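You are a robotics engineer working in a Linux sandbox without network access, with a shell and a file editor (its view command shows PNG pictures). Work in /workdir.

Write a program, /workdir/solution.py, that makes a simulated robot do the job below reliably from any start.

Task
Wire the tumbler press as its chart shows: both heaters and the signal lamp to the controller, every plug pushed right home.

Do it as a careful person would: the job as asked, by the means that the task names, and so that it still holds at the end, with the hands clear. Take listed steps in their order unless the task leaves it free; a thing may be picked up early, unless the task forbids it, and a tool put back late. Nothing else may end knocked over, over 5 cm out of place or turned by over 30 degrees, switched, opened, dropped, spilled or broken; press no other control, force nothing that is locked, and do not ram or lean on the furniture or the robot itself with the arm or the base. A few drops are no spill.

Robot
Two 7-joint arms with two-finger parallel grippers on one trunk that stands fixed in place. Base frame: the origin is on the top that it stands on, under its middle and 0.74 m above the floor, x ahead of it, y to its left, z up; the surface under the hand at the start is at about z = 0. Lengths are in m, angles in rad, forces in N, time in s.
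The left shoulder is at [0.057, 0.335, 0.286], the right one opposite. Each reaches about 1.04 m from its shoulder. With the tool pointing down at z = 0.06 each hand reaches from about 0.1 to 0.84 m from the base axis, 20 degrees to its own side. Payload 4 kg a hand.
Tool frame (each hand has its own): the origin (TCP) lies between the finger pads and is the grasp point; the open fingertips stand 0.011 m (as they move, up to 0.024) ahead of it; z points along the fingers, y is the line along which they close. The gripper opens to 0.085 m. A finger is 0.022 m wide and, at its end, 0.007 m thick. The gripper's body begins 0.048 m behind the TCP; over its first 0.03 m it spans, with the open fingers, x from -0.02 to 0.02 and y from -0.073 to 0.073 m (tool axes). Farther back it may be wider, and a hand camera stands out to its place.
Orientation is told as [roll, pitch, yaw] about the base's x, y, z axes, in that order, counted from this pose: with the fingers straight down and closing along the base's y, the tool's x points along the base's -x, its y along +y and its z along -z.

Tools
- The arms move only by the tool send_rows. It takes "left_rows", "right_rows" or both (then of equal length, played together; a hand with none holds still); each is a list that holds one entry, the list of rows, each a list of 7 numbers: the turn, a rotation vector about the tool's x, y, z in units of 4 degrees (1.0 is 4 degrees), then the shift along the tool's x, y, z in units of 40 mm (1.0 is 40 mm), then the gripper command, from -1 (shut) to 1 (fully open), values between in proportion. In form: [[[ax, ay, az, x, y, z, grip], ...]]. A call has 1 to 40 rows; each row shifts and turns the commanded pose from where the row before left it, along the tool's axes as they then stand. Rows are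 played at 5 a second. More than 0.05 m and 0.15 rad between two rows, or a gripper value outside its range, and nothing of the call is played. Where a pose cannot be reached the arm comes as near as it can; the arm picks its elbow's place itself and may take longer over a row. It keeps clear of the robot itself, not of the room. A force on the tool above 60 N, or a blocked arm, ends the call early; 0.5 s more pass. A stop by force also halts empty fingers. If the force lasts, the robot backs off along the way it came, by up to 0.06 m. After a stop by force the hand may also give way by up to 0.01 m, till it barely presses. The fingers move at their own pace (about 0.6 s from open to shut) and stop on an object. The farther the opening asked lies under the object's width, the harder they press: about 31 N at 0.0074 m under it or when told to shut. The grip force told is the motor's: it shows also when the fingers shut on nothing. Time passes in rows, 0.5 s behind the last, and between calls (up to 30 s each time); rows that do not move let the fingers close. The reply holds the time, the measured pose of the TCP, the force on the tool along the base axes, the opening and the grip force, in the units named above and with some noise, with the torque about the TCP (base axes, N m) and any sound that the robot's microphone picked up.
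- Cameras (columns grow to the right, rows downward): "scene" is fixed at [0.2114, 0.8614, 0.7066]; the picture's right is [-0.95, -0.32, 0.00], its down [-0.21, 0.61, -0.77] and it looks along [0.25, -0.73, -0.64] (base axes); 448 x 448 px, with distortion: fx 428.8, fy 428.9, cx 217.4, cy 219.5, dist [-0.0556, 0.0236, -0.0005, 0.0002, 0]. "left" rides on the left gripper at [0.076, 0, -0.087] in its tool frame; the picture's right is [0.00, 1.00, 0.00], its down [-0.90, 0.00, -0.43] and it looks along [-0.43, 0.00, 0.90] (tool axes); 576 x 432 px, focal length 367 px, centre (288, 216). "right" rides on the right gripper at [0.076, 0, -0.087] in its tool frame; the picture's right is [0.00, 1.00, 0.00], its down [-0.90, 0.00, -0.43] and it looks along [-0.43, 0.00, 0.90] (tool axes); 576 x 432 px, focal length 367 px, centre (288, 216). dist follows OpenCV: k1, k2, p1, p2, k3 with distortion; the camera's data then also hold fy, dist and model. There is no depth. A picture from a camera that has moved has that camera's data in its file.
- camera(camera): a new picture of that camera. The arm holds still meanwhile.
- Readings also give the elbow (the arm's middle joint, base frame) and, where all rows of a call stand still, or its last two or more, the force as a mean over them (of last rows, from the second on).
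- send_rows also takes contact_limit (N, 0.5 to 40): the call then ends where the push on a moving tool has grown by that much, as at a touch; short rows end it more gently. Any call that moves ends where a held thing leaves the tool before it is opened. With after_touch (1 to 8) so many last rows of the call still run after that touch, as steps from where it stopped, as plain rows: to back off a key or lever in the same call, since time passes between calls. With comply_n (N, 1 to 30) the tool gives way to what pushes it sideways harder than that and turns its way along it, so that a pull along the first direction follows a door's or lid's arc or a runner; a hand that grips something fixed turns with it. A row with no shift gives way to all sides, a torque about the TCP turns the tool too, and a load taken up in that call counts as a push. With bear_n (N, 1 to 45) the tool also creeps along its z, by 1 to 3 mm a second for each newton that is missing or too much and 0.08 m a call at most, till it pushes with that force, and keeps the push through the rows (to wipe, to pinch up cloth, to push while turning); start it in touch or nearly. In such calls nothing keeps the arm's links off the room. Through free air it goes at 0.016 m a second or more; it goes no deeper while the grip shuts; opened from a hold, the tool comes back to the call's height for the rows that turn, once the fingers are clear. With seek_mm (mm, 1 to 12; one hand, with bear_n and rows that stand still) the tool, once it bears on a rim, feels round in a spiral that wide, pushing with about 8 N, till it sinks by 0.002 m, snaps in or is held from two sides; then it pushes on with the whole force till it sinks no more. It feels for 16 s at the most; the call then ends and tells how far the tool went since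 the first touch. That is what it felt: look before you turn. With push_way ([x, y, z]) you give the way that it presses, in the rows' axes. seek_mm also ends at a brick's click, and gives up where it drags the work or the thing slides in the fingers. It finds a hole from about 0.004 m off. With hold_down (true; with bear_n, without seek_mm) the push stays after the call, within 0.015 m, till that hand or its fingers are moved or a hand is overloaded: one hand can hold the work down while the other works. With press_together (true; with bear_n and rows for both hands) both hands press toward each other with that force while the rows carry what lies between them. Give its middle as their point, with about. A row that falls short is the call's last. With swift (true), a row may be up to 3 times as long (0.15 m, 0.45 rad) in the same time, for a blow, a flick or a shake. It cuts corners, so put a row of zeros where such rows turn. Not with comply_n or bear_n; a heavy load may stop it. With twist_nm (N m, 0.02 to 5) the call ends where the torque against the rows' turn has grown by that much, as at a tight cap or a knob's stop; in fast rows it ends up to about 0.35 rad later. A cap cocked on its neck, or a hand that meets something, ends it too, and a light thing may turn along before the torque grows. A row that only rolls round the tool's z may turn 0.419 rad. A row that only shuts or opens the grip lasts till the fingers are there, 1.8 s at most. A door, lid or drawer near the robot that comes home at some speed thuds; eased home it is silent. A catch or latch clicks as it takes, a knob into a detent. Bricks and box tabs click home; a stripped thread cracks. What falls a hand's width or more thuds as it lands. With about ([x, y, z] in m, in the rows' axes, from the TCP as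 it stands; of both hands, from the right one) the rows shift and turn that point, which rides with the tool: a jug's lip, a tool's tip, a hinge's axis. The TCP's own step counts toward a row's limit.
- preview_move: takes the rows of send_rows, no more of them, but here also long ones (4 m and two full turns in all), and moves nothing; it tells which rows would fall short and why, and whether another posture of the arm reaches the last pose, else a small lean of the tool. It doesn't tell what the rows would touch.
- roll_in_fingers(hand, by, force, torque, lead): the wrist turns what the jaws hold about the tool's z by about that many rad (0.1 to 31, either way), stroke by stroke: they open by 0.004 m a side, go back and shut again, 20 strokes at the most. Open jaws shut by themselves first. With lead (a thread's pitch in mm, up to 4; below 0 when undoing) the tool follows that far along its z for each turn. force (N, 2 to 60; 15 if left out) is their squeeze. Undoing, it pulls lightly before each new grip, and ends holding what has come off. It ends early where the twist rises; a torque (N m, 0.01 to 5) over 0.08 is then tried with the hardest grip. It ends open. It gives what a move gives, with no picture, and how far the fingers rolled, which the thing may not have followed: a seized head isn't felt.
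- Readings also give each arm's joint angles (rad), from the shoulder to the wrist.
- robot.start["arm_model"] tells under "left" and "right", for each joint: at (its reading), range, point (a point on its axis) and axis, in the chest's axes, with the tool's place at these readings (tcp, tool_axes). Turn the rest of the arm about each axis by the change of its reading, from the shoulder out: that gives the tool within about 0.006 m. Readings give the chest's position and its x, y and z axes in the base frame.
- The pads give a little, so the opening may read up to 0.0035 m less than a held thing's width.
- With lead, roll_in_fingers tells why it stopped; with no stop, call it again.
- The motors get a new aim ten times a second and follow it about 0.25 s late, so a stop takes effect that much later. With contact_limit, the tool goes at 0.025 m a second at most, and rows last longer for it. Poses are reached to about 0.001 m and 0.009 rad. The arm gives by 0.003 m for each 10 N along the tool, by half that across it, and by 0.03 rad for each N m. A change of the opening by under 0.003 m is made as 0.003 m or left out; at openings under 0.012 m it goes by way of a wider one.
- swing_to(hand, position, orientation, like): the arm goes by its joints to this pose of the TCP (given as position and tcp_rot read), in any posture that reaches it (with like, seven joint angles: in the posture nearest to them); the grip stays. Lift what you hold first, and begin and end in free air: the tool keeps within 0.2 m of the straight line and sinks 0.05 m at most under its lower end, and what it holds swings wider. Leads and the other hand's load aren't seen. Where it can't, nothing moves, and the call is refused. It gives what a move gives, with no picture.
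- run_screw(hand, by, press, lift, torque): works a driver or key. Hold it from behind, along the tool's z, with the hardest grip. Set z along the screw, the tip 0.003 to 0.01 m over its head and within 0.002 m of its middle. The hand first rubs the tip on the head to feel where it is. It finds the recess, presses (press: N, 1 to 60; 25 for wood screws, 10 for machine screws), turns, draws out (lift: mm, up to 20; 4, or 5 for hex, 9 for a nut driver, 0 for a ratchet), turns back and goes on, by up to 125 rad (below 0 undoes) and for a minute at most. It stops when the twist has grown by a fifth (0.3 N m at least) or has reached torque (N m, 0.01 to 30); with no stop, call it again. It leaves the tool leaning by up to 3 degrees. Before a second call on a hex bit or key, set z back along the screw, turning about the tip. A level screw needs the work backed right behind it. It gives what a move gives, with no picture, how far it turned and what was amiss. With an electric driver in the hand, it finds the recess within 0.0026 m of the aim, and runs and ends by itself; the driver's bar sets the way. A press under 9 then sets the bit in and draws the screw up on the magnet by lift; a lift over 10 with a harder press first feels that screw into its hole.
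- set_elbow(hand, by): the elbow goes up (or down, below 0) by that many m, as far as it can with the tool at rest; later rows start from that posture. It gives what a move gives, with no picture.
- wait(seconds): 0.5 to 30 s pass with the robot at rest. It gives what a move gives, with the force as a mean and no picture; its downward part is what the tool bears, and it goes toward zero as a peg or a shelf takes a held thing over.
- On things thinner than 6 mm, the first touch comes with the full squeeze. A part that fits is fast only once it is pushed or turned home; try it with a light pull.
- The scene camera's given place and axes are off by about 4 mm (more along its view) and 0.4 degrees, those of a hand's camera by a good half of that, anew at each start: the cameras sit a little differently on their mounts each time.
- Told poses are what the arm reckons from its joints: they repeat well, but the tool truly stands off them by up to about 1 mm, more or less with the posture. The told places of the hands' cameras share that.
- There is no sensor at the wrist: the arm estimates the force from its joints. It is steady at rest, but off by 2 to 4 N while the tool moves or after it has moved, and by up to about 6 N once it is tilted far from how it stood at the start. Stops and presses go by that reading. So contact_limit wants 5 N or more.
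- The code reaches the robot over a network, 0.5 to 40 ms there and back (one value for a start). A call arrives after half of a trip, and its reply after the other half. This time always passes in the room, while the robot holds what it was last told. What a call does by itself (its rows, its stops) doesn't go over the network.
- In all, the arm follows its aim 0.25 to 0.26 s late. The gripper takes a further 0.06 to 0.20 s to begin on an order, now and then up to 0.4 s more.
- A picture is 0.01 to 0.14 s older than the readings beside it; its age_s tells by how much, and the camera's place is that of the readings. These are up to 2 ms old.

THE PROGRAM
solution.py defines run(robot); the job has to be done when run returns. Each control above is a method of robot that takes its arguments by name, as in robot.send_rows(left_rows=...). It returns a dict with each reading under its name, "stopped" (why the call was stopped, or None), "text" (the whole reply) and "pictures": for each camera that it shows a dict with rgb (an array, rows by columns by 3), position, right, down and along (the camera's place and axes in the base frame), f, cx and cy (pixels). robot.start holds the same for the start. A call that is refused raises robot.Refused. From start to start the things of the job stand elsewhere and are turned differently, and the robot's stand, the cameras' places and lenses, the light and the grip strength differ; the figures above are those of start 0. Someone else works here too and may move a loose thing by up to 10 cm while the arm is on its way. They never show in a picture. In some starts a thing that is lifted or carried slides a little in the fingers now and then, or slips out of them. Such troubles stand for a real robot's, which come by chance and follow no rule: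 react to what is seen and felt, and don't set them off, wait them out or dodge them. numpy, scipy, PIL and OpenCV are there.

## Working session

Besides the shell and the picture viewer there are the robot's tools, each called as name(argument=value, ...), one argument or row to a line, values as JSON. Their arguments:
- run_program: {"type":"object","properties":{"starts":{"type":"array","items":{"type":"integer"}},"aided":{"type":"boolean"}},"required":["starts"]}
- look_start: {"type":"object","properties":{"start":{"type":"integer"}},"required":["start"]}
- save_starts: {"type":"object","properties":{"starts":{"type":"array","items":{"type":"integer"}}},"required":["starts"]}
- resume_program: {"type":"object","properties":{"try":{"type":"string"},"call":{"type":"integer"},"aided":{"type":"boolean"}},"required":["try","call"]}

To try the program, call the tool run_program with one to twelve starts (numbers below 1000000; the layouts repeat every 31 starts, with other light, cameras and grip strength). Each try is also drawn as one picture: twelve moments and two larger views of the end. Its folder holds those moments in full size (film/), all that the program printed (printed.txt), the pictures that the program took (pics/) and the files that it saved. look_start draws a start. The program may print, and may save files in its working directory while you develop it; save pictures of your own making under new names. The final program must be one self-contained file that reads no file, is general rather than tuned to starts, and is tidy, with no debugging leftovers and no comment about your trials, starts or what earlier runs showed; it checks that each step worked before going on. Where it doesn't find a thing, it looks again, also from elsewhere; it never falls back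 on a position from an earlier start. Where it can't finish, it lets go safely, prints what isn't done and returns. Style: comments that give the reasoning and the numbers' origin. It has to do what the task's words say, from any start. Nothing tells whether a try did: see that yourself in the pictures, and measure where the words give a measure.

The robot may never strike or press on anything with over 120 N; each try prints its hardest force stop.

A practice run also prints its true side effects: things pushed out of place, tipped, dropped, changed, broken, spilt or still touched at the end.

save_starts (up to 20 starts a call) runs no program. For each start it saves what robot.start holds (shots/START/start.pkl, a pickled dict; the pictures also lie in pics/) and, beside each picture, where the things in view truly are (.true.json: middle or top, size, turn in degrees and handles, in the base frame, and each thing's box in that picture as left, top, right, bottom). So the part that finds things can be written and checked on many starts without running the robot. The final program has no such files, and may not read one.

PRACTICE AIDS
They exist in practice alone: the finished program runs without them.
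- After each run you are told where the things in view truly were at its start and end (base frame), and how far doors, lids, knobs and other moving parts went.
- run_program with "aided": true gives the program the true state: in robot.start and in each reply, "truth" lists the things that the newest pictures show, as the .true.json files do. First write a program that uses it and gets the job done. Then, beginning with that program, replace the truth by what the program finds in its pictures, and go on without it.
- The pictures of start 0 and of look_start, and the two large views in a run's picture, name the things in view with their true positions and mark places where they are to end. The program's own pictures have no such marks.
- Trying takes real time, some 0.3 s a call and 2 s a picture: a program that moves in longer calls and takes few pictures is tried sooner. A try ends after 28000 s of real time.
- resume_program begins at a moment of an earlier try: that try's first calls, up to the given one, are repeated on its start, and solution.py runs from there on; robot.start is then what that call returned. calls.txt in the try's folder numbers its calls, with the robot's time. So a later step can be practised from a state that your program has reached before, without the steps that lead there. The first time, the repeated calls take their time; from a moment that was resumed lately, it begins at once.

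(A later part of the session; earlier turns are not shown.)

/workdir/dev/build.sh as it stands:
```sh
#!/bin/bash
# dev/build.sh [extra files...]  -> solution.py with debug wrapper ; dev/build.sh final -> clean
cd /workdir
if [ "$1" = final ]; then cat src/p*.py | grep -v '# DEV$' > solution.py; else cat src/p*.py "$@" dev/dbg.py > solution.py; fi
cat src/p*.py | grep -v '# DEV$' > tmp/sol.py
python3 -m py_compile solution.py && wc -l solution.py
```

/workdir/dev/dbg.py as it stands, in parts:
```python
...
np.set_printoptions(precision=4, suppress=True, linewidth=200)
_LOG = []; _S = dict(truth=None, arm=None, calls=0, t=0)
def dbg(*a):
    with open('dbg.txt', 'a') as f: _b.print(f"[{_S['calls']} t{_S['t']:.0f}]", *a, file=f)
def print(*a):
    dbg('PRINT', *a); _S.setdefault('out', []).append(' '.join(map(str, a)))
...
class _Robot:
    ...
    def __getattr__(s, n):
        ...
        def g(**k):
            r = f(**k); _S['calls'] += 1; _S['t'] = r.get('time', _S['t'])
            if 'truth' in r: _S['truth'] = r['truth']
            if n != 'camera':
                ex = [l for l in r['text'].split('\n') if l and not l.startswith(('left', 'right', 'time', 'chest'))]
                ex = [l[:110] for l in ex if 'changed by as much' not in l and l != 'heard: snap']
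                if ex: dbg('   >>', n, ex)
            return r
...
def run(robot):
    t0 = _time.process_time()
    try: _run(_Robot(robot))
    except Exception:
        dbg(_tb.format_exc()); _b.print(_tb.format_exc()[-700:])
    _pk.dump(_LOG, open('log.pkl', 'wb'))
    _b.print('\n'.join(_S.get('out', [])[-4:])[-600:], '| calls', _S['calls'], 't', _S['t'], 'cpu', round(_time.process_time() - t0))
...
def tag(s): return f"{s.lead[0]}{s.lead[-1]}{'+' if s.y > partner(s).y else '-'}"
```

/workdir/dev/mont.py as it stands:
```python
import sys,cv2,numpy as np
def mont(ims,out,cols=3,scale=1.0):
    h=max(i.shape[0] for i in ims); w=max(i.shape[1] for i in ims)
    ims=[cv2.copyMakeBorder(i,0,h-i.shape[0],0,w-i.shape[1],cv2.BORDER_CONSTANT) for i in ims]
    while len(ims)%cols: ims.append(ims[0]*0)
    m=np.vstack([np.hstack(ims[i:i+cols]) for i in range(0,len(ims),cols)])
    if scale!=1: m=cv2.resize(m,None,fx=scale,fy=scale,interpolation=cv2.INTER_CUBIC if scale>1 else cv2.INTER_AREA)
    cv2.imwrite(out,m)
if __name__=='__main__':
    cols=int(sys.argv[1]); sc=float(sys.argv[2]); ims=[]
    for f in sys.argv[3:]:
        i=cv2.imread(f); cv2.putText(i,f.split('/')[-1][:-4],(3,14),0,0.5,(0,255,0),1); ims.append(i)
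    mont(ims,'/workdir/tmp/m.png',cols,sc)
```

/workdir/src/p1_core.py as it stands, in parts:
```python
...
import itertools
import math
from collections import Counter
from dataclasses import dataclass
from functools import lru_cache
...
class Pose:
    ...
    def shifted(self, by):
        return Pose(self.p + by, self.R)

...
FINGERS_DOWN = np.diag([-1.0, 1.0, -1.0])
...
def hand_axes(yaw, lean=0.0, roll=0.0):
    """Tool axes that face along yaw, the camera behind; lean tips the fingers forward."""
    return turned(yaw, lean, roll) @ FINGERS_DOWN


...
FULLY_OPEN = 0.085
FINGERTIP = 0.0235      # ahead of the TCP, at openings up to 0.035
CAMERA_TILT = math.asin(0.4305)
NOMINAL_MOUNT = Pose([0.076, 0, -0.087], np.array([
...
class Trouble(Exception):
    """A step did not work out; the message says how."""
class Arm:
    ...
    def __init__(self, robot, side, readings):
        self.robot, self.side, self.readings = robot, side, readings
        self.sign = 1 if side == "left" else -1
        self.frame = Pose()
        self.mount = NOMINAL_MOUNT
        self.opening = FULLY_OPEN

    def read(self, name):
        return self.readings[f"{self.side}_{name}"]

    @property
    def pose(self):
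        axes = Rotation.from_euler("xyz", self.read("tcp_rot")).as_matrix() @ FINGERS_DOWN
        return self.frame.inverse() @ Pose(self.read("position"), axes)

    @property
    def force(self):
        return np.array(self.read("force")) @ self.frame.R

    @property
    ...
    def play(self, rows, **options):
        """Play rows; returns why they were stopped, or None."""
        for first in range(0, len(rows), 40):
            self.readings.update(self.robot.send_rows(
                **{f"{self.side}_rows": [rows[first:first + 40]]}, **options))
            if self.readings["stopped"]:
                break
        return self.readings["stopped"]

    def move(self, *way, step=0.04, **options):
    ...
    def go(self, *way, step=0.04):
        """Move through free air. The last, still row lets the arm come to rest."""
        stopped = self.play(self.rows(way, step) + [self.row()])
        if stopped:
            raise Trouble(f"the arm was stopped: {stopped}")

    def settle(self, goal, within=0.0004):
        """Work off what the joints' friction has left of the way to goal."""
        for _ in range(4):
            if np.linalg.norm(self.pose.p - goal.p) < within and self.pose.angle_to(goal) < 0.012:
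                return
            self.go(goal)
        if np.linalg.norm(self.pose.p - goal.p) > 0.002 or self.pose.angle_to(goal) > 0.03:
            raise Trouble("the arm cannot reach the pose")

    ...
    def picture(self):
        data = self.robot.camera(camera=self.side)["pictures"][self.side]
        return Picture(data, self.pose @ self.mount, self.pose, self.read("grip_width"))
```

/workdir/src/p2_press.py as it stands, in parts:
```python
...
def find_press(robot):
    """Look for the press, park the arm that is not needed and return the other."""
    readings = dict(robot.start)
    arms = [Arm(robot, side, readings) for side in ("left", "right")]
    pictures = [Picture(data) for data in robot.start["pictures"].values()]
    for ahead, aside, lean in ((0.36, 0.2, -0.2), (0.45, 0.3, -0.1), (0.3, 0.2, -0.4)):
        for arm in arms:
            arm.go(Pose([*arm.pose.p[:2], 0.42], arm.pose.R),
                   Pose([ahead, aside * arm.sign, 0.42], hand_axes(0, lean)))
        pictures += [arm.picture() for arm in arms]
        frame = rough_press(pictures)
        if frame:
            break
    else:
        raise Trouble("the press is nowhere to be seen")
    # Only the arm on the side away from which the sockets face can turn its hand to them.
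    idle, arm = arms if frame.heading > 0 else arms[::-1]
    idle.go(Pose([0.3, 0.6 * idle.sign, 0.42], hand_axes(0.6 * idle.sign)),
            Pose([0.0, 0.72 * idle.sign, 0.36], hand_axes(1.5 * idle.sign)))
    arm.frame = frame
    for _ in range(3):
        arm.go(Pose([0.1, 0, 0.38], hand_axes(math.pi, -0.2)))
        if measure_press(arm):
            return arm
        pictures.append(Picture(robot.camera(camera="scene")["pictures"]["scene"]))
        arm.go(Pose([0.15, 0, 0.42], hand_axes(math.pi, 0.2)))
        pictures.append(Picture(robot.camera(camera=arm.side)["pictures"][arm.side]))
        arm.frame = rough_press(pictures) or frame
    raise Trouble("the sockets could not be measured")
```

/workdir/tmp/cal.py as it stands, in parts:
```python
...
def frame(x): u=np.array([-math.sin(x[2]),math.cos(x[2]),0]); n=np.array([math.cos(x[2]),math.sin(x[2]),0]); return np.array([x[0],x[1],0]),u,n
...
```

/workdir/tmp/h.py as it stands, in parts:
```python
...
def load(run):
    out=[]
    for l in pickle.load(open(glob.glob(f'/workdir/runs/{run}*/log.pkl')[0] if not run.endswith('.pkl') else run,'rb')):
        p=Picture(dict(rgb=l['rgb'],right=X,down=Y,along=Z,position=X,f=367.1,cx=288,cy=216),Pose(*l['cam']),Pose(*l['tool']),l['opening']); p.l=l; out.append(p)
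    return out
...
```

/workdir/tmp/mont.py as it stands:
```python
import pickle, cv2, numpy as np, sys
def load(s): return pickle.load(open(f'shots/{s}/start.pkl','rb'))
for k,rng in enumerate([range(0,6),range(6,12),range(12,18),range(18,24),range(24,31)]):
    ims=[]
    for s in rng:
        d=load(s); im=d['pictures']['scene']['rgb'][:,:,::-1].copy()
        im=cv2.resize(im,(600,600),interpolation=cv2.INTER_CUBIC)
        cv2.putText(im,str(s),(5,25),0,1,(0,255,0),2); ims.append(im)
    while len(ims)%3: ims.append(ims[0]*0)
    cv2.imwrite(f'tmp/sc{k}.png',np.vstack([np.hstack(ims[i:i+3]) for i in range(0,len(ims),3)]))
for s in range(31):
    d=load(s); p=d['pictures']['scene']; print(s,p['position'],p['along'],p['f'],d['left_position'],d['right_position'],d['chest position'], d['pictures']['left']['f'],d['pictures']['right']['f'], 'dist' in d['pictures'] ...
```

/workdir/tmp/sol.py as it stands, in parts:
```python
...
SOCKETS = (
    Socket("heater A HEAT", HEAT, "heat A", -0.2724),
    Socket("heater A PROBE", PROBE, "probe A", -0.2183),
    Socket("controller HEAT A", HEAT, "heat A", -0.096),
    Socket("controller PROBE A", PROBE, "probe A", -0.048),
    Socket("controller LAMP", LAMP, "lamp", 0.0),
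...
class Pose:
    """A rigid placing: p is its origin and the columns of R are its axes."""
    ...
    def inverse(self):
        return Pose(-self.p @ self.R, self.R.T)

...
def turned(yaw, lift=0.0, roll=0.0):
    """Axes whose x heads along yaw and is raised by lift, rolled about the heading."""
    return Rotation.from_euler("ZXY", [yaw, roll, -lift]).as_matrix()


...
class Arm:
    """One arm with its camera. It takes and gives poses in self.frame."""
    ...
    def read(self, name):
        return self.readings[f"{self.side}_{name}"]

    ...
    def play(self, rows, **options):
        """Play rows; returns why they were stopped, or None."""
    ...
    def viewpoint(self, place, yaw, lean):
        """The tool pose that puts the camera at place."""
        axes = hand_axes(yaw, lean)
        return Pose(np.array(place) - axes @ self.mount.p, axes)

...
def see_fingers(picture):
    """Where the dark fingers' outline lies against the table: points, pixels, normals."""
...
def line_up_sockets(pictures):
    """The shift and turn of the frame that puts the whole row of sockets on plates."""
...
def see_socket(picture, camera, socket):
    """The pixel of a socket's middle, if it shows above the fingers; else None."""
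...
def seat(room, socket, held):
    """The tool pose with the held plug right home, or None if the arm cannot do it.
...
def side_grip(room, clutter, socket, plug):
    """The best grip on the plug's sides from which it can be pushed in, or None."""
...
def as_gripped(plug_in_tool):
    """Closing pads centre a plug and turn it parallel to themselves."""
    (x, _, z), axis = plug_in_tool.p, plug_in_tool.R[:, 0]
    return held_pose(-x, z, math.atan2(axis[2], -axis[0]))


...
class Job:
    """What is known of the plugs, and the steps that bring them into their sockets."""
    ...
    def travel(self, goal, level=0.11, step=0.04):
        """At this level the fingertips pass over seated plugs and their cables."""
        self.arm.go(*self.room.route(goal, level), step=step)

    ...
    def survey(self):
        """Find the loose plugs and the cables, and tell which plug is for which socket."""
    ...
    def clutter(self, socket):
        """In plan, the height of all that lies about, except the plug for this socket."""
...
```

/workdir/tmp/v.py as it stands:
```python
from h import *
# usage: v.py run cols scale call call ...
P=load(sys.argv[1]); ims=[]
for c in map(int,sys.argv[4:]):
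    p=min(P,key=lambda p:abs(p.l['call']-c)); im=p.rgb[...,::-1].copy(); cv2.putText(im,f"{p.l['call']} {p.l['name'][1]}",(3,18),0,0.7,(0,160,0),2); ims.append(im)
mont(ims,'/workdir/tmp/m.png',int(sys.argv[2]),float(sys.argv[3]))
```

```bash
cd /workdir && python3 - <<'E'
import re
s=open('dev/dbg.py').read()
s=s.replace("ex = [l[:110] for l in ex if 'changed by as much' not in l and l != 'heard: snap']","ex = [l[:110] for l in ex if 'changed by as much' not in l and l != 'heard: snap' and not l.startswith('stops so far')]")
open('dev/dbg.py','w').write(s)
s=open('dev/s').read()
s=s.replace("elif r.startswith(('gap','   >>')): out","elif r.startswith('   >>') and 'stops so far' not in r[:40]: out")
s=s.replace("    print(d[14:],last,'\\n   ',re.sub(r'\\n +\\n','\\n',' '.join(out)).rstrip())","    print(d[14:],last,'\\n   ',re.sub(r'\\n +\\n','\\n',' '.join(out)).rstrip()[:int(sys.argv[2]) if len(sys.argv)>2 else 1500])")
open('dev/s','w').write(s)
E
dev/s 015 | head -60; ls runs | tail -8; ls runs/015_start5 runs/015_start5/pics
```

```text
015_start0 calls 377 t 531 
    26:cHBS 55:cHAS 87:cPBS 118:cPAS2.0 
    ?133 >> send_rows ['stopped in row 4 (right hand): the held thing left the tool; the commanded pose is now the measured one']
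    !139 controller PROBE A: no snap was heard
    147:cPAS1.0 187:cLAMPS2.0 
    ?213 >> send_rows ['stopped in row 6 (right hand): the held thing left the tool; the commanded pose is now the measured one']
    !215 controller LAMP: no snap was heard
    223:lampSIGNALS 254:hAPS 283:hAHS 317:hBPS 348:hBHS 
    !377 Not done: controller LAMP
015_start11 calls 876 t 1251 
    
    ?24 MISSING ['heater A PROBE']
    ?32 MISSING ['heater A PROBE']
    32:cHBS 
    ?58 MISSING ['heater A PROBE']
    ?66 MISSING ['heater A PROBE']
    66:cPBS 
    ?96 MISSING ['heater A PROBE']
    ?104 MISSING ['heater A PROBE']
    104:cPAE4.0 
    ?120 MISSING ['heater A PROBE']
    128:cHAS 
    ?135 >> send_rows ['heard: pop']
    ?153 MISSING ['heater A PROBE']
    161:cPAS 191:cLAMPS 
    ?216 MISSING ['controller LAMP']
    ?224 MISSING ['controller LAMP']
    224:cHBE4.0 
    ?231 >> send_rows ['stopped in row 3 (left hand): the held thing left the tool; the commanded pose is now the measured one']
    !231 controller HEAT B: carrying ended early: stopped in row 3 (left hand): the held thing left the tool; the commanded pose is now the measured one
    ?239 MISSING ['controller LAMP']
    ?247 MISSING ['controller LAMP']
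    247:lampSIGNALS 
    ?273 MISSING ['controller LAMP']
    ?281 MISSING ['controller LAMP']
    281:hBHS6.0 
    !288 heater B HEAT: carrying ended early: stopped in row 18 (left hand): the arm was blocked; the commanded pose is now the measured one
    !290 heater B HEAT: carrying ended early: stopped in row 4 (left hand): the arm was blocked; the commanded pose is now the measured one
    ?293 >> send_rows ['heard: pop, thud', 'stops so far: 2']
    ?298 MISSING ['controller LAMP']
    ?306 EXTRA probe(83,199|0.47) MISSING ['controller LAMP']
    306:cPBS 
    !345 controller PROBE B: the pin did not find its hole
    ?356 MISSING ['cont
015_start5 calls 53 t 51 
    File "solution.py", line 1300, in run try: _run(_Robot(robot)) ~~~~^^^^^^^^^^^^^^^ File "solution.py", line 1252, in run job = Job(find_press(robot)) ~~~~~~~~~~^^^^^^^ File "solution.py", line 530, in find_press raise Trouble("the sockets could not be measured") <run_path>.Trouble: the sockets could not be measured
010_start6
011_start6
012_start0
013_start0
014_start0
015_start0
015_start11
015_start5
runs/015_start5:
calls.txt
dbg.txt
film
film.png
log.pkl
pics
printed.txt
solution.py

runs/015_start5/pics:
000_left.json
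000_left.png
000_right.json
000_right.png
000_scene.json
000_scene.png
003_left.json
003_left.png
004_right.json
004_right.png
010_right.json
010_right.png
012_right.json
012_right.png
014_right.json
014_right.png
017_right.json
017_right.png
019_right.json
019_right.png
021_right.json
021_right.png
022_scene.json
022_scene.png
024_right.json
024_right.png
028_right.json
028_right.png
030_right.json
030_right.png
032_right.json
032_right.png
035_right.json
035_right.png
037_right.json
037_right.png
039_right.json
039_right.png
040_scene.json
040_scene.png
042_right.json
042_right.png
046_right.json
046_right.png
048_right.json
048_right.png
050_right.json
050_right.png
053_right.json
053_right.png
055_right.json
055_right.png
057_right.json
057_right.png
058_scene.json
058_scene.png
060_right.json
060_right.png
```

```bash
cd /workdir && dev/build.sh >/dev/null; python3 - <<'E'
import sys; sys.path.insert(0,'tmp')
from h import *
P=load('015_start5')
for p in P[:10]: print(p.l['call'],p.l['name'],p.l['frame'][0],math.degrees(Pose(R=p.l['frame'][1]).heading))
c=[p for p in P if p.l['name'][0]=='measure_press']
pts,pix,n=see_fingers(c[0]); print(len(pts))
sh=line_up_sockets(c[1:6]); print(sh.p,sh.heading)
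for p in c[1:6]:
    print([ (s.y) for s in SOCKETS if see_socket(p,sh.inverse()@p.camera,s) is not None])
mont([p.rgb[...,::-1] for p in c[:6]],'tmp/m.png',3,0.8)
E
```

```text
3 ['find_press', 'run', 'run'] [0. 0. 0.] 0.0
4 ['find_press', 'run', 'run'] [0. 0. 0.] 0.0
8 ['measure_press', 'find_press', 'run'] [ 0.4111 -0.1205  0.    ] 43.60281897270359
10 ['measure_press', 'find_press', 'run'] [ 0.4111 -0.1205  0.    ] 43.60281897270359
12 ['measure_press', 'find_press', 'run'] [ 0.4111 -0.1205  0.    ] 43.60281897270359
14 ['measure_press', 'find_press', 'run'] [ 0.4111 -0.1205  0.    ] 43.60281897270359
16 ['measure_press', 'find_press', 'run'] [ 0.4111 -0.1205  0.    ] 43.60281897270359
18 ['measure_press', 'find_press', 'run'] [ 0.4111 -0.1205  0.    ] 43.60281897270359
24 ['measure_press', 'find_press', 'run'] [ 0.4111 -0.1205  0.    ] 43.60281897270359
26 ['measure_press', 'find_press', 'run'] [ 0.4111 -0.1205  0.    ] 43.60281897270359
57
[-0.01  0.    0.  ] 0.02700000000000013
[0.048]
[-0.2724, -0.2183, -0.096, -0.048]
[-0.2724, -0.2183, -0.096, -0.048, 0.0]
[-0.2724, -0.2183, -0.096, -0.048, 0.0, 0.048]
[-0.2183, -0.096, -0.048, 0.0, 0.048]
```

View /workdir/tmp/m.png

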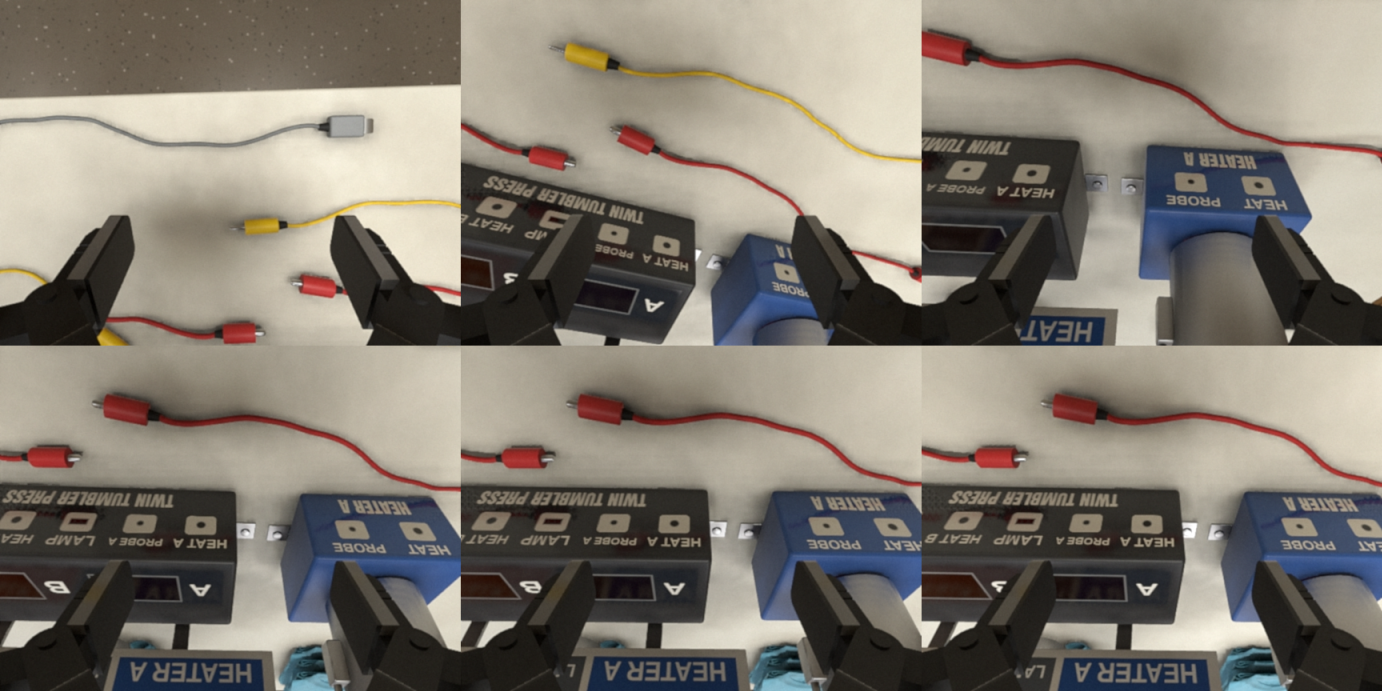

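```bash
cd /workdir && sed -n 1,22p runs/015_start5/calls.txt | cut -c1-260; dev/d 015_start5 250 | head -12; python3 - <<'E'
import sys; sys.path.insert(0,'tmp')
from h import *
import json
P=load('015_start5')
for p in P[:9]: print(p.l['call'],p.camera.p, (Pose(*p.l['frame'])@p.tool).p)
print(open('runs/015_start5/pics/017_right.json').read()[:600])
E
```

```text
1 1.7 s send_rows
2 3.2 s send_rows
3 3.2 s camera
4 3.3 s camera
5 10.4 s send_rows
6 14.9 s send_rows
7 17.1 s send_rows
8 17.1 s camera
9 19.5 s send_rows
10 19.6 s camera
11 21.1 s send_rows
12 21.1 s camera
13 22.6 s send_rows
14 22.6 s camera
15 23.4 s send_rows
16 23.4 s camera
17 24.1 s send_rows
18 24.1 s camera
19 24.6 s camera
20 25.4 s send_rows
21 25.4 s camera
22 28.0 s send_rows
[53 t51] Traceback (most recent call last):
 File "solution.py", line 1300, in run
 try: _run(_Robot(robot))
 ~~~~^^^^^^^^^^^^^^^
 File "solution.py", line 1252, in run
 job = Job(find_press(robot))
 ~~~~~~~~~~^^^^^^^
 File "solution.py", line 530, in find_press
 raise Trouble("the sockets could not be measured")
<run_path>.Trouble: the sockets could not be measured

3 [0.302  0.2004 0.5199] [0.3595 0.2003 0.4197]
4 [ 0.3025 -0.1995  0.5203] [ 0.36   -0.2001  0.4201]
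8 [0.1909 0.0292 0.2493] [0.4983 0.0039 0.1416]
10 [ 0.1938 -0.0466  0.2255] [ 0.5437 -0.1019  0.1482]
12 [ 0.1604 -0.1706  0.2002] [ 0.578  -0.2124  0.1413]
14 [ 0.1681 -0.1075  0.2011] [ 0.5365 -0.1599  0.1444]
16 [ 0.1665 -0.1003  0.202 ] [ 0.5292 -0.1546  0.1453]
18 [ 0.1642 -0.0916  0.2023] [ 0.5217 -0.1495  0.1449]
24 [0.1913 0.0309 0.2505] [0.4985 0.0049 0.1389]
{"position": [0.6063, -0.0852, 0.197], "right": [0.737, -0.6759, 0.0023], "down": [-0.4631, -0.5026, 0.73], "along": [-0.4922, -0.5391, -0.6834], "f": 367.1, "cx": 288.0, "cy": 216.0, "age_s": 0.021}
```

View /workdir/runs/015_start5/film.png

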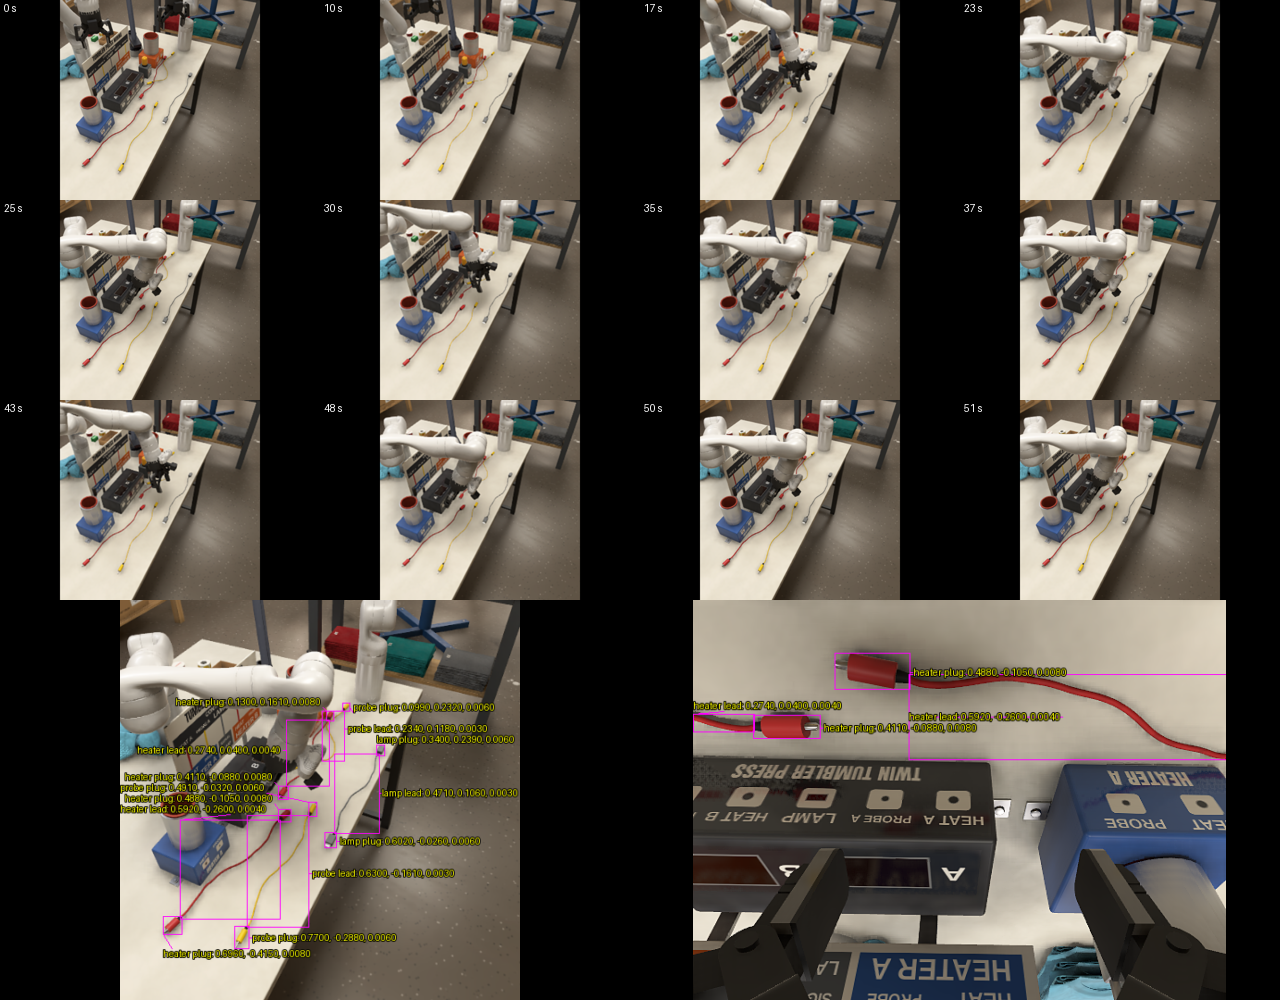

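```bash
cd /workdir && cat dev/x3h.py dev/x4.py; cat > dev/x5.py <<'E'

def run(robot):
    arm=Arm(robot,'right',dict(robot.start)); arm.frame=Pose([0.4111,-0.1205,0],turned(math.radians(43.6)))
    print(arm.read('joint angles'),arm.read('elbow'))
    rows=arm.rows([arm.viewpoint((0.19,0.02,0.2),math.pi,0.45)])
    dbg(robot.preview_move(right_rows=[rows])['text'])
    arm.play(rows); dbg(len(rows),arm.readings['text'])
    dbg({k:v for k,v in robot.start['arm_model']['right'].items()} if 'arm_model' in robot.start else '')
E
dev/build.sh dev/x5.py
```

```text
def st(arm,p0,tag=''):
    P=arm.pose
    dbg(tag,'d',np.round((P.p-p0.p)*1000,1),'rot',np.round(np.degrees(Rotation.from_matrix(P.R@p0.R.T).as_rotvec()),1),'F',np.round(arm.force,1),'T',np.round(np.array(arm.read('torque'))@arm.frame.R,2),'w',arm.read('grip_width'))
def setup(robot):
    arm=Arm(robot,'right',dict(robot.start)); arm.frame=Pose([0.4028,-0.0563,0],turned(math.pi/4)); arm.opening=0; _S['arm']=arm
    return arm
def run(robot):
    arm=setup(robot); p0=arm.pose; dbg(p0.p,arm.angles(p0),arm.read('joint angles'))
    for i in range(14):
        goal=Pose([arm.pose.p[0]-0.003,*p0.p[1:]],p0.R)
        arm.play(arm.rows([goal])+[arm.row()]*2); st(arm,p0,i)
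        if i in (7,) or 'snap' in arm.readings['text']: arm.picture(); dbg(tnear(arm.pose.p))
        if arm.force[0]>27: break
    arm.picture(); dbg(tnear(arm.pose.p)); print('snap' )
1320 solution.py
```

resume_program(
  try="015_start5",
  call=12,
)

```text
start 5: the program ran to its end; ended at 22 s after 2 calls; force stops 0; side effects: none; picture: runs/016_start5/film.png
truly, at the start (base frame, m): heater lead middle [0.592, -0.26, 0.004]; heater plug middle [0.696, -0.415, 0.008], turned -146.0 degrees; heater plug middle [0.488, -0.105, 0.008], turned 34.0 degrees; probe lead middle [0.63, -0.161, 0.003]; probe plug middle [0.77, -0.288, 0.006], turned -133.0 degrees; probe plug middle [0.491, -0.032, 0.006], turned 47.0 degrees; lamp lead middle [0.471, 0.106, 0.003]; lamp plug middle [0.602, -0.026, 0.006], turned -135.0 degrees; lamp plug middle [0.34, 0.239, 0.006], turned 45.0 degrees; heater lead middle [0.274, 0.04, 0.004]; heater plug middle [0.411, -0.088, 0.008], turned -134.0 degrees; heater plug middle [0.13, 0.161, 0.008], turned 53.0 degrees; probe lead middle [0.234, 0.118, 0.003]; probe plug middle [0.324, -0.015, 0.006], turned -175.0 degrees; probe plug middle [0.099, 0.232, 0.006], turned 40.0 degrees
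truly, at the end (base frame, m): heater lead middle [0.592, -0.26, 0.004]; heater plug middle [0.696, -0.415, 0.008], turned -146.0 degrees; heater plug middle [0.488, -0.105, 0.008], turned 34.0 degrees; probe lead middle [0.63, -0.161, 0.003]; probe plug middle [0.77, -0.288, 0.006], turned -133.0 degrees; probe plug middle [0.491, -0.032, 0.006], turned 47.0 degrees; lamp lead middle [0.471, 0.106, 0.003]; lamp plug middle [0.602, -0.026, 0.006], turned -135.0 degrees; lamp plug middle [0.34, 0.239, 0.006], turned 45.0 degrees; heater lead middle [0.274, 0.04, 0.004]; heater plug middle [0.411, -0.088, 0.008], turned -134.0 degrees; heater plug middle [0.13, 0.161, 0.008], turned 53.0 degrees; probe lead middle [0.234, 0.118, 0.003]; probe plug middle [0.324, -0.015, 0.006], turned -175.0 degrees; probe plug middle [0.099, 0.232, 0.006], turned 40.0 degrees
[2.991, -1.211, 1.824, 1.087, 1.131, 1.878, -0.019] [0.449, -0.3759, 0.4398] | calls 2 t 22.4 cpu 0
```

```bash
cd /workdir && dev/d 016_start5 400; python3 - <<'E'
import pickle
s=pickle.load(open('/workdir/shots/0/start.pkl','rb'))
for j in s['arm_model']['right']['joints'] if 'joints' in s['arm_model']['right'] else [s['arm_model']['right']]: print(j)
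print({k:v for k,v in s['arm_model']['right'].items() if k!='joints'})
E
```

```text
[0 t0] PRINT [2.991, -1.211, 1.824, 1.087, 1.131, 1.878, -0.019] [0.449, -0.3759, 0.4398]
[1 t0] right hand would fall short: row 2, 3, 4, 5, 6 (row 2: joint 1, 6 at its end (1 is at the shoulder); short by 0.005 m and 0.0 rad; another posture of the arm reaches the last pose)
[2 t22] 6 time: 22.4
left_position: [0.0011, 0.7203, 0.3616]
left_tcp_rot: [0.002, 0.0, 1.499]
left_force: [-0.4, -0.1, -0.1]
left_torque: [0.13, -0.04, 0.01]
left_grip_width: 0.0852
left_finger_force: 0.0
left_joint angles: [0.461, -0.611, 1.497, 1.492, 0.614, 1.677, 2.737]
left_elbow: [-0.1472, 0.4452, 0.634]
right_position: [0.5396, -0.1619, 0.145]
right_tcp_rot: [0.002, -0.373, -2.307]
right_force: [0.6, -1.5, -1.9]
right_torque: [0.17, 0.15, -0.02]
right_grip_width: 0.0852
right_finger_force: 0.1
right_joint angles: [3.058, -1.332, 1.555, 1.138, 1.265, 2.046, -0.264]
right_elbow: [0.4669, -0.3521, 0.3921]
right hand out of reach, approached as far as the arm can: row 2 (row 2: joint 1, 6 at its end (1 is at the shoulder); short by 0.005 m and 0.0 rad)
right joints allow a turn about the tool's z of: [2.793, -3.316]
chest position: [0.0, -0.0, 0.2859]
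chest axes: [[1.0, 0.0, 0.0], [0.0, 1.0, 0.0], [0.0, 0.0, 1.0]]
[2 t22] {'at': [2.16997, -0.52744, 1.33884, 1.69821, 0.51208, 1.57411, 2.27678], 'range': [[-3.05433, 3.05433], [-2.19911, 2.19911], [-3.05433, 3.05433], [0.03491, 2.53073], [-3.05433, 3.05433], [-2.04204, 2.04204], [-3.05433, 3.05433]], 'point': [[0.06, -0.33, -0.1283], [0.0644, -0.327, 0.0], [0.1294, -0.4108, 0.1818], [0.1849, -0.4947, 0.3667], [0.3162, -0.3327, 0.3709], [0.3849, -0.2521, 0.3714
{'at': [0.12601, 0.40963, -0.59603, 1.45229, 0.23091, 1.34984, 2.40768], 'range': [[-3.05433, 3.05433], [-2.19911, 2.19911], [-3.05433, 3.05433], [0.03491, 2.53073], [-3.05433, 3.05433], [-2.04204, 2.04204], [-3.05433, 3.05433]], 'point': [[0.06, -0.33, -0.1283], [0.0607, -0.3353, 0.0], [0.1446, -0.3311, 0.193], [0.2238, -0.3158, 0.3874], [0.3709, -0.1747, 0.3432], [0.4475, -0.1053, 0.3201], [0.4474, -0.1051, 0.1526]], 'axis': [[0.0, 0.0, 1.0], [-0.1257, 0.9921, 0.0], [-0.3951, -0.0501, -0.9173], [-0.6149, 0.7562, 0.2236], [-0.7244, -0.6537, 0.2188], [-0.6699, 0.7424, 0.0003], [-0.0001, -0.0005, 1.0]], 'slides': [False, False, False, False, False, False, False], 'tcp': [0.4474, -0.105, 0.0106], 'tool_axes': [[-1.0, -0.0002, -0.0001], [-0.0002, 1.0, 0.0005], [0.0001, 0.0005, -1.0]]}
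{'at': [0.12601, 0.40963, -0.59603, 1.45229, 0.23091, 1.34984, 2.40768], 'range': [[-3.05433, 3.05433], [-2.19911, 2.19911], [-3.05433, 3.05433], [0.03491, 2.53073], [-3.05433, 3.05433], [-2.04204, 2.04204], [-3.05433, 3.05433]], 'point': [[0.06, -0.33, -0.1283], [0.0607, -0.3353, 0.0], [0.1446, -0.3311, 0.193], [0.2238, -0.3158, 0.3874], [0.3709, -0.1747, 0.3432], [0.4475, -0.1053, 0.3201], [0.4474, -0.1051, 0.1526]], 'axis': [[0.0, 0.0, 1.0], [-0.1257, 0.9921, 0.0], [-0.3951, -0.0501, -0.9173], [-0.6149, 0.7562, 0.2236], [-0.7244, -0.6537, 0.2188], [-0.6699, 0.7424, 0.0003], [-0.0001, -0.0005, 1.0]], 'slides': [False, False, False, False, False, False, False], 'tcp': [0.4474, -0.105, 0.0106], 'tool_axes': [[-1.0, -0.0002, -0.0001], [-0.0002, 1.0, 0.0005], [0.0001, 0.0005, -1.0]]}
```

```bash
cd /workdir
dev/d 015_start11 330 | grep -v '\] gap\|feel\|width\|down' | sed -n 1,26p; python3 tmp/v.py 015_start11 3 0.8 21 23 50 52 115 117 131 147 149
```

```text
[24 t37] view skipped (0.11, -0.3, 0.35)
[24 t37] plugs hA-(41,-291,-102|0.82) hA+(118,76,78|0.84) hB-(151,68,-98|0.85) hB+(164,438,91|0.86) pA+(31,-53,86|0.73) pB-(119,173,-81|0.65) pB+(65,542,99|0.72) lp-(169,-94,-96|0.85) lp+(215,279,81|0.92) MISSING ['heater A PROBE']
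[24 t37] view skipped (0.2, -0.36, 0.33)
[32 t48] plugs hA-(41,-289,-104|0.90) hA+(118,75,78|0.95) hB-(151,68,-98|0.86) hB+(165,437,91|0.85) pA+(31,-51,89|0.85) pB-(120,171,-82|0.90) pB+(65,541,99|0.76) lp-(168,-95,-98|0.96) lp+(214,276,84|1.03) MISSING ['heater A PROBE']
[32 t48] options hB-S0/1.8 pB-S0/3.9 pA+E4/5.2 lp+S0/7.8 pB+S0/8.8 hA-S2/9.3 hB+S0/10.0 hA+S0/21.4 lp-S0/24.0 none: []
[32 t48] ===== controller HEAT B sides 0.0
[34 t53] hover [0.1502 0.0666 0.0077] -99 0.97 ('heat', ([0.1503, 0.0671, 0.008]), -99, 90) angles [4.5586 0.1 0.]
[40 t62] staged [0.0879 0.0481 0.0496] ('heat', ([0.0888, 0.048 , 0.05]), -179, 90)
[49 t73] push 6.4:5 6.1:12 5.8:15 1.8:14! 1.7:18 [18.4 0.3 -5.7] [48.1 63.1]
[58 t85] view skipped (0.11, -0.3, 0.35)
[58 t85] plugs hA-(40,-290,-102|0.82) hA+(118,77,76|0.89) hB+(186,326,84|0.86) pA+(31,-53,87|0.70) pB-(120,172,-81|0.66) pB+(65,542,98|0.74) lp-(169,-94,-96|0.85) lp+(215,278,80|0.93) MISSING ['heater A PROBE']
[58 t85] view skipped (0.2, -0.36, 0.33)
[66 t97] plugs hA-(41,-290,-103|0.89) hA+(117,76,78|0.99) hB+(186,327,84|0.94) pA+(31,-52,89|0.86) pB-(120,172,-82|0.92) pB+(66,540,100|0.80) lp-(168,-95,-98|0.96) lp+(213,276,83|1.03) MISSING ['heater A PROBE']
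[66 t97] options pB-S0/3.9 pA+E4/5.2 lp+S0/7.8 pB+S0/8.8 hB+S0/8.8 hA-S2/9.7 hA+S0/21.4 lp-S0/24.0 none: []
[66 t97] ===== controller PROBE B sides 0.0
[68 t102] hover [0.119 0.1709 0.0063] -82 0.95 ('prob', ([0.1192, 0.1689, 0.007]), -82, 90) angles [4.8545 0.1 0.]
[74 t112] staged [0.0863 0.0958 0.0501] ('prob', ([0.0874, 0.096 , 0.05]), -179, 90)
[87 t127] push 6.4:8 6.2:11 5.6:16 1.5:13! 1.3:19 1.3:23 [23.3 -0.1 -8.4] [96.1 65.2]
[96 t139] view skipped (0.11, -0.3, 0.35)
[96 t139] plugs hA-(40,-290,-103|0.80) hA+(118,77,76|0.89) hB+(186,325,84|0.84) pA+(31,-53,86|0.71) pB+(108,394,111|0.72) lp-(169,-94,-96|0.85) lp+(215,279,80|0.91) MISSING ['heater A PROBE']
[96 t139] view skipped (0.2, -0.36, 0.33)
[104 t151] plugs hA-(41,-290,-102|0.88) hA+(118,75,78|1.01) hB+(187,326,84|0.95) pA+(31,-52,89|0.86) pB+(107,396,111|0.87) lp-(168,-95,-98|0.96) lp+(214,276,83|1.04) MISSING ['heater A PROBE']
[104 t151] options pA+E4/5.2 lp+S0/7.8 hB+S0/8.8 pB+S0/9.3 hA-E4/11.7 hA+S0/21.4 lp-S0/24.0 none: []
[104 t151] ===== controller PROBE A ends 4.0
[106 t156] hover [0.0301 -0.0525 0.0063] 87 1.06 ('prob', ([0.0295, -0.0497, 0.006]), 87, 90) angles [3.0977 0.1 0.]
[110 t161] landing [0.07 -0.0481 0.0062] 110
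```

View /workdir/tmp/m.png

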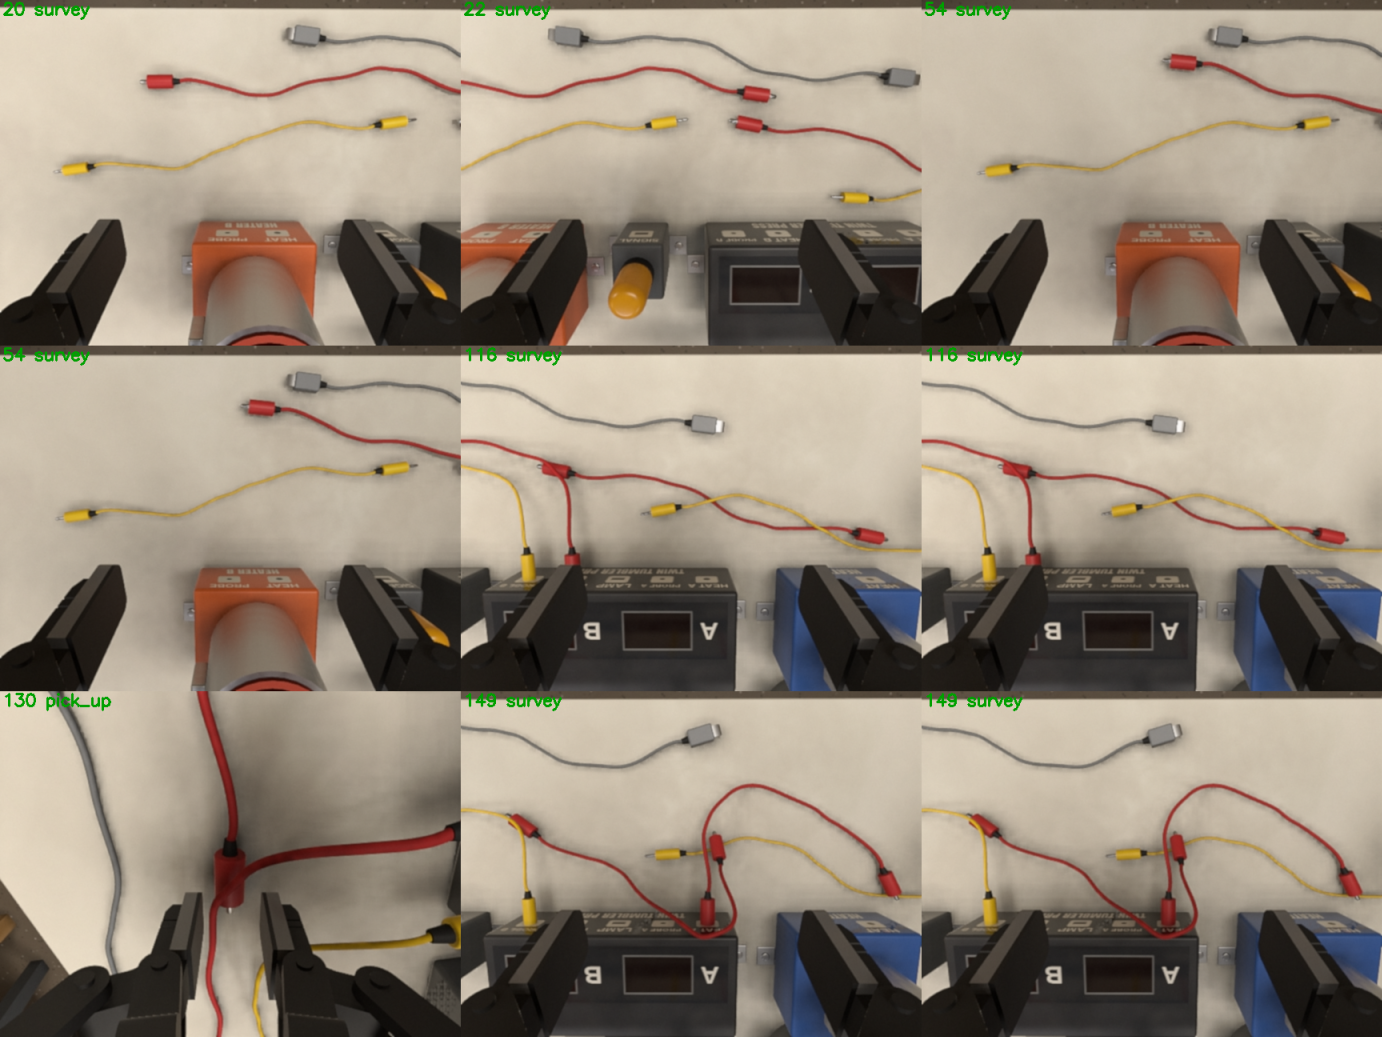

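```bash
cd /workdir
python3 - <<'E'
s=open('src/p1_core.py').read()
s=s.replace('''        self.opening = FULLY_OPEN

    def read(self, name):''','''        self.opening = FULLY_OPEN
        self.heard = Counter()

    def call(self, control, **arguments):
        """Use one of the robot's controls, and keep its readings and the sounds it heard."""
        try:
            reply = getattr(self.robot, control)(**arguments)
        except self.robot.Refused as refusal:
            raise Trouble(f"the robot refused: {refusal}") from None
        self.readings.update(reply)
        self.heard.update(re.findall(r"\\b(?:snap|pop)\\b", reply["text"]))
        return reply

    def read(self, name):''')
s=s.replace('''        for first in range(0, len(rows), 40):
            self.readings.update(self.robot.send_rows(
                **{f"{self.side}_rows": [rows[first:first + 40]]}, **options))
            if self.readings["stopped"]:
                break
        return self.readings["stopped"]
''','''        for first in range(0, len(rows), 40):
            reply = self.call("send_rows", **{f"{self.side}_rows": [rows[first:first + 40]]}, **options)
            if reply["stopped"] or "out of reach" in reply["text"]:
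                return reply["stopped"] or "out of reach"
        return None
''')
s=s.replace('''    def settle(self, goal''','''    def swing(self, goal):
        """Go by the joints to a pose that faces the press, and arrive with the elbow up and
        all joints far from their ends. Rows alone may leave the shoulder turned right round."""
        wrist = (goal @ WRIST - self.shoulder) @ self.frame.R.T
        goal = self.frame @ goal
        self.call("swing_to", hand=self.side, position=goal.p.tolist(),
                  orientation=Rotation.from_matrix(goal.R @ FINGERS_DOWN).as_euler("xyz").tolist(),
                  like=[math.atan2(wrist[1], wrist[0]), 0.5, 0, 1.3, 0, 1.3, 0])

    def settle(self, goal''')
s=s.replace('data = self.robot.camera(camera=self.side)["pictures"][self.side]','data = self.call("camera", camera=self.side)["pictures"][self.side]')
s=s.replace("CAMERA_TILT = math","WRIST = np.array([0, 0, -0.31])\nCAMERA_TILT = math",1)
s=s.replace("import math\n","import math\nimport re\n",1)
open('src/p1_core.py','w').write(s)
s=open('src/p2_press.py').read()
s=s.replace("        arm.go(Pose([0.1, 0, 0.38], hand_axes(math.pi, -0.2)))\n","        arm.swing(Pose([0.12, 0, 0.4], hand_axes(math.pi, -0.2)))\n")
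open('src/p2_press.py','w').write(s)
s=open('dev/dbg.py').read()
s=s.replace("""            if n != 'camera':
                ex = [l for l in r['text'].split('\\n') if l and not l.startswith(('left', 'right', 'time', 'chest'))]""","""            if _S['arm'] is not None:
                a = _S['arm']
                if a.side + '_elbow' in r: _J.append((_S['calls'], n, r[a.side + '_joint angles'], a.frame.inverse() @ np.array(r[a.side + '_elbow']), a.frame.inverse() @ np.array(r[a.side + '_position']), r[a.side + '_tcp_rot'], np.array(r[a.side + '_force']) @ a.frame.R, r[a.side + '_grip_width'], a.shoulder))
            if True:
                ex = [l for l in r['text'].split('\\n') if l and not l.startswith(('left_', 'right_', 'time', 'chest', 'left joints', 'right joints'))]
                if n == 'camera': ex = [l for l in ex if 'heard' in l]""")
s=s.replace("_LOG = []; ","_LOG = []; _J = []; ")
s=s.replace("    _pk.dump(_LOG, open('log.pkl', 'wb'))","    _pk.dump(_LOG, open('log.pkl', 'wb')); _pk.dump(_J, open('joints.pkl', 'wb'))")
open('dev/dbg.py','w').write(s)
E
cat > dev/x5.py <<'E'

def run(robot):
    arm=find_press(robot); job=Job(arm)
    def rep(t): dbg(t,np.array(arm.read('joint angles')),arm.frame.inverse()@np.array(arm.read('elbow')))
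    dbg('shoulders',arm.shoulder,arm.other_shoulder,arm.frame.p,arm.frame.heading)
    rep('found'); job.survey(); rep('surveyed')
    for s,p in list(job.loose.items()):
        g=side_grip(job.room,job.clutter(s)*0,s,p)
        if not g: dbg('none',s.name); continue
        arm.opening=g.opening
        try:
            job.travel((p.pose@g.tool).shifted(0.05*Z)); rep(tag(s))
            job.travel(seat(job.room,s,as_gripped(g.tool.inverse())).shifted(0.03*X)); rep('  seat')
        except Trouble as t: dbg(t)
    dbg(robot.camera(camera='scene').keys())
E
dev/build.sh dev/x5.py
```

```text
1352 solution.py
```

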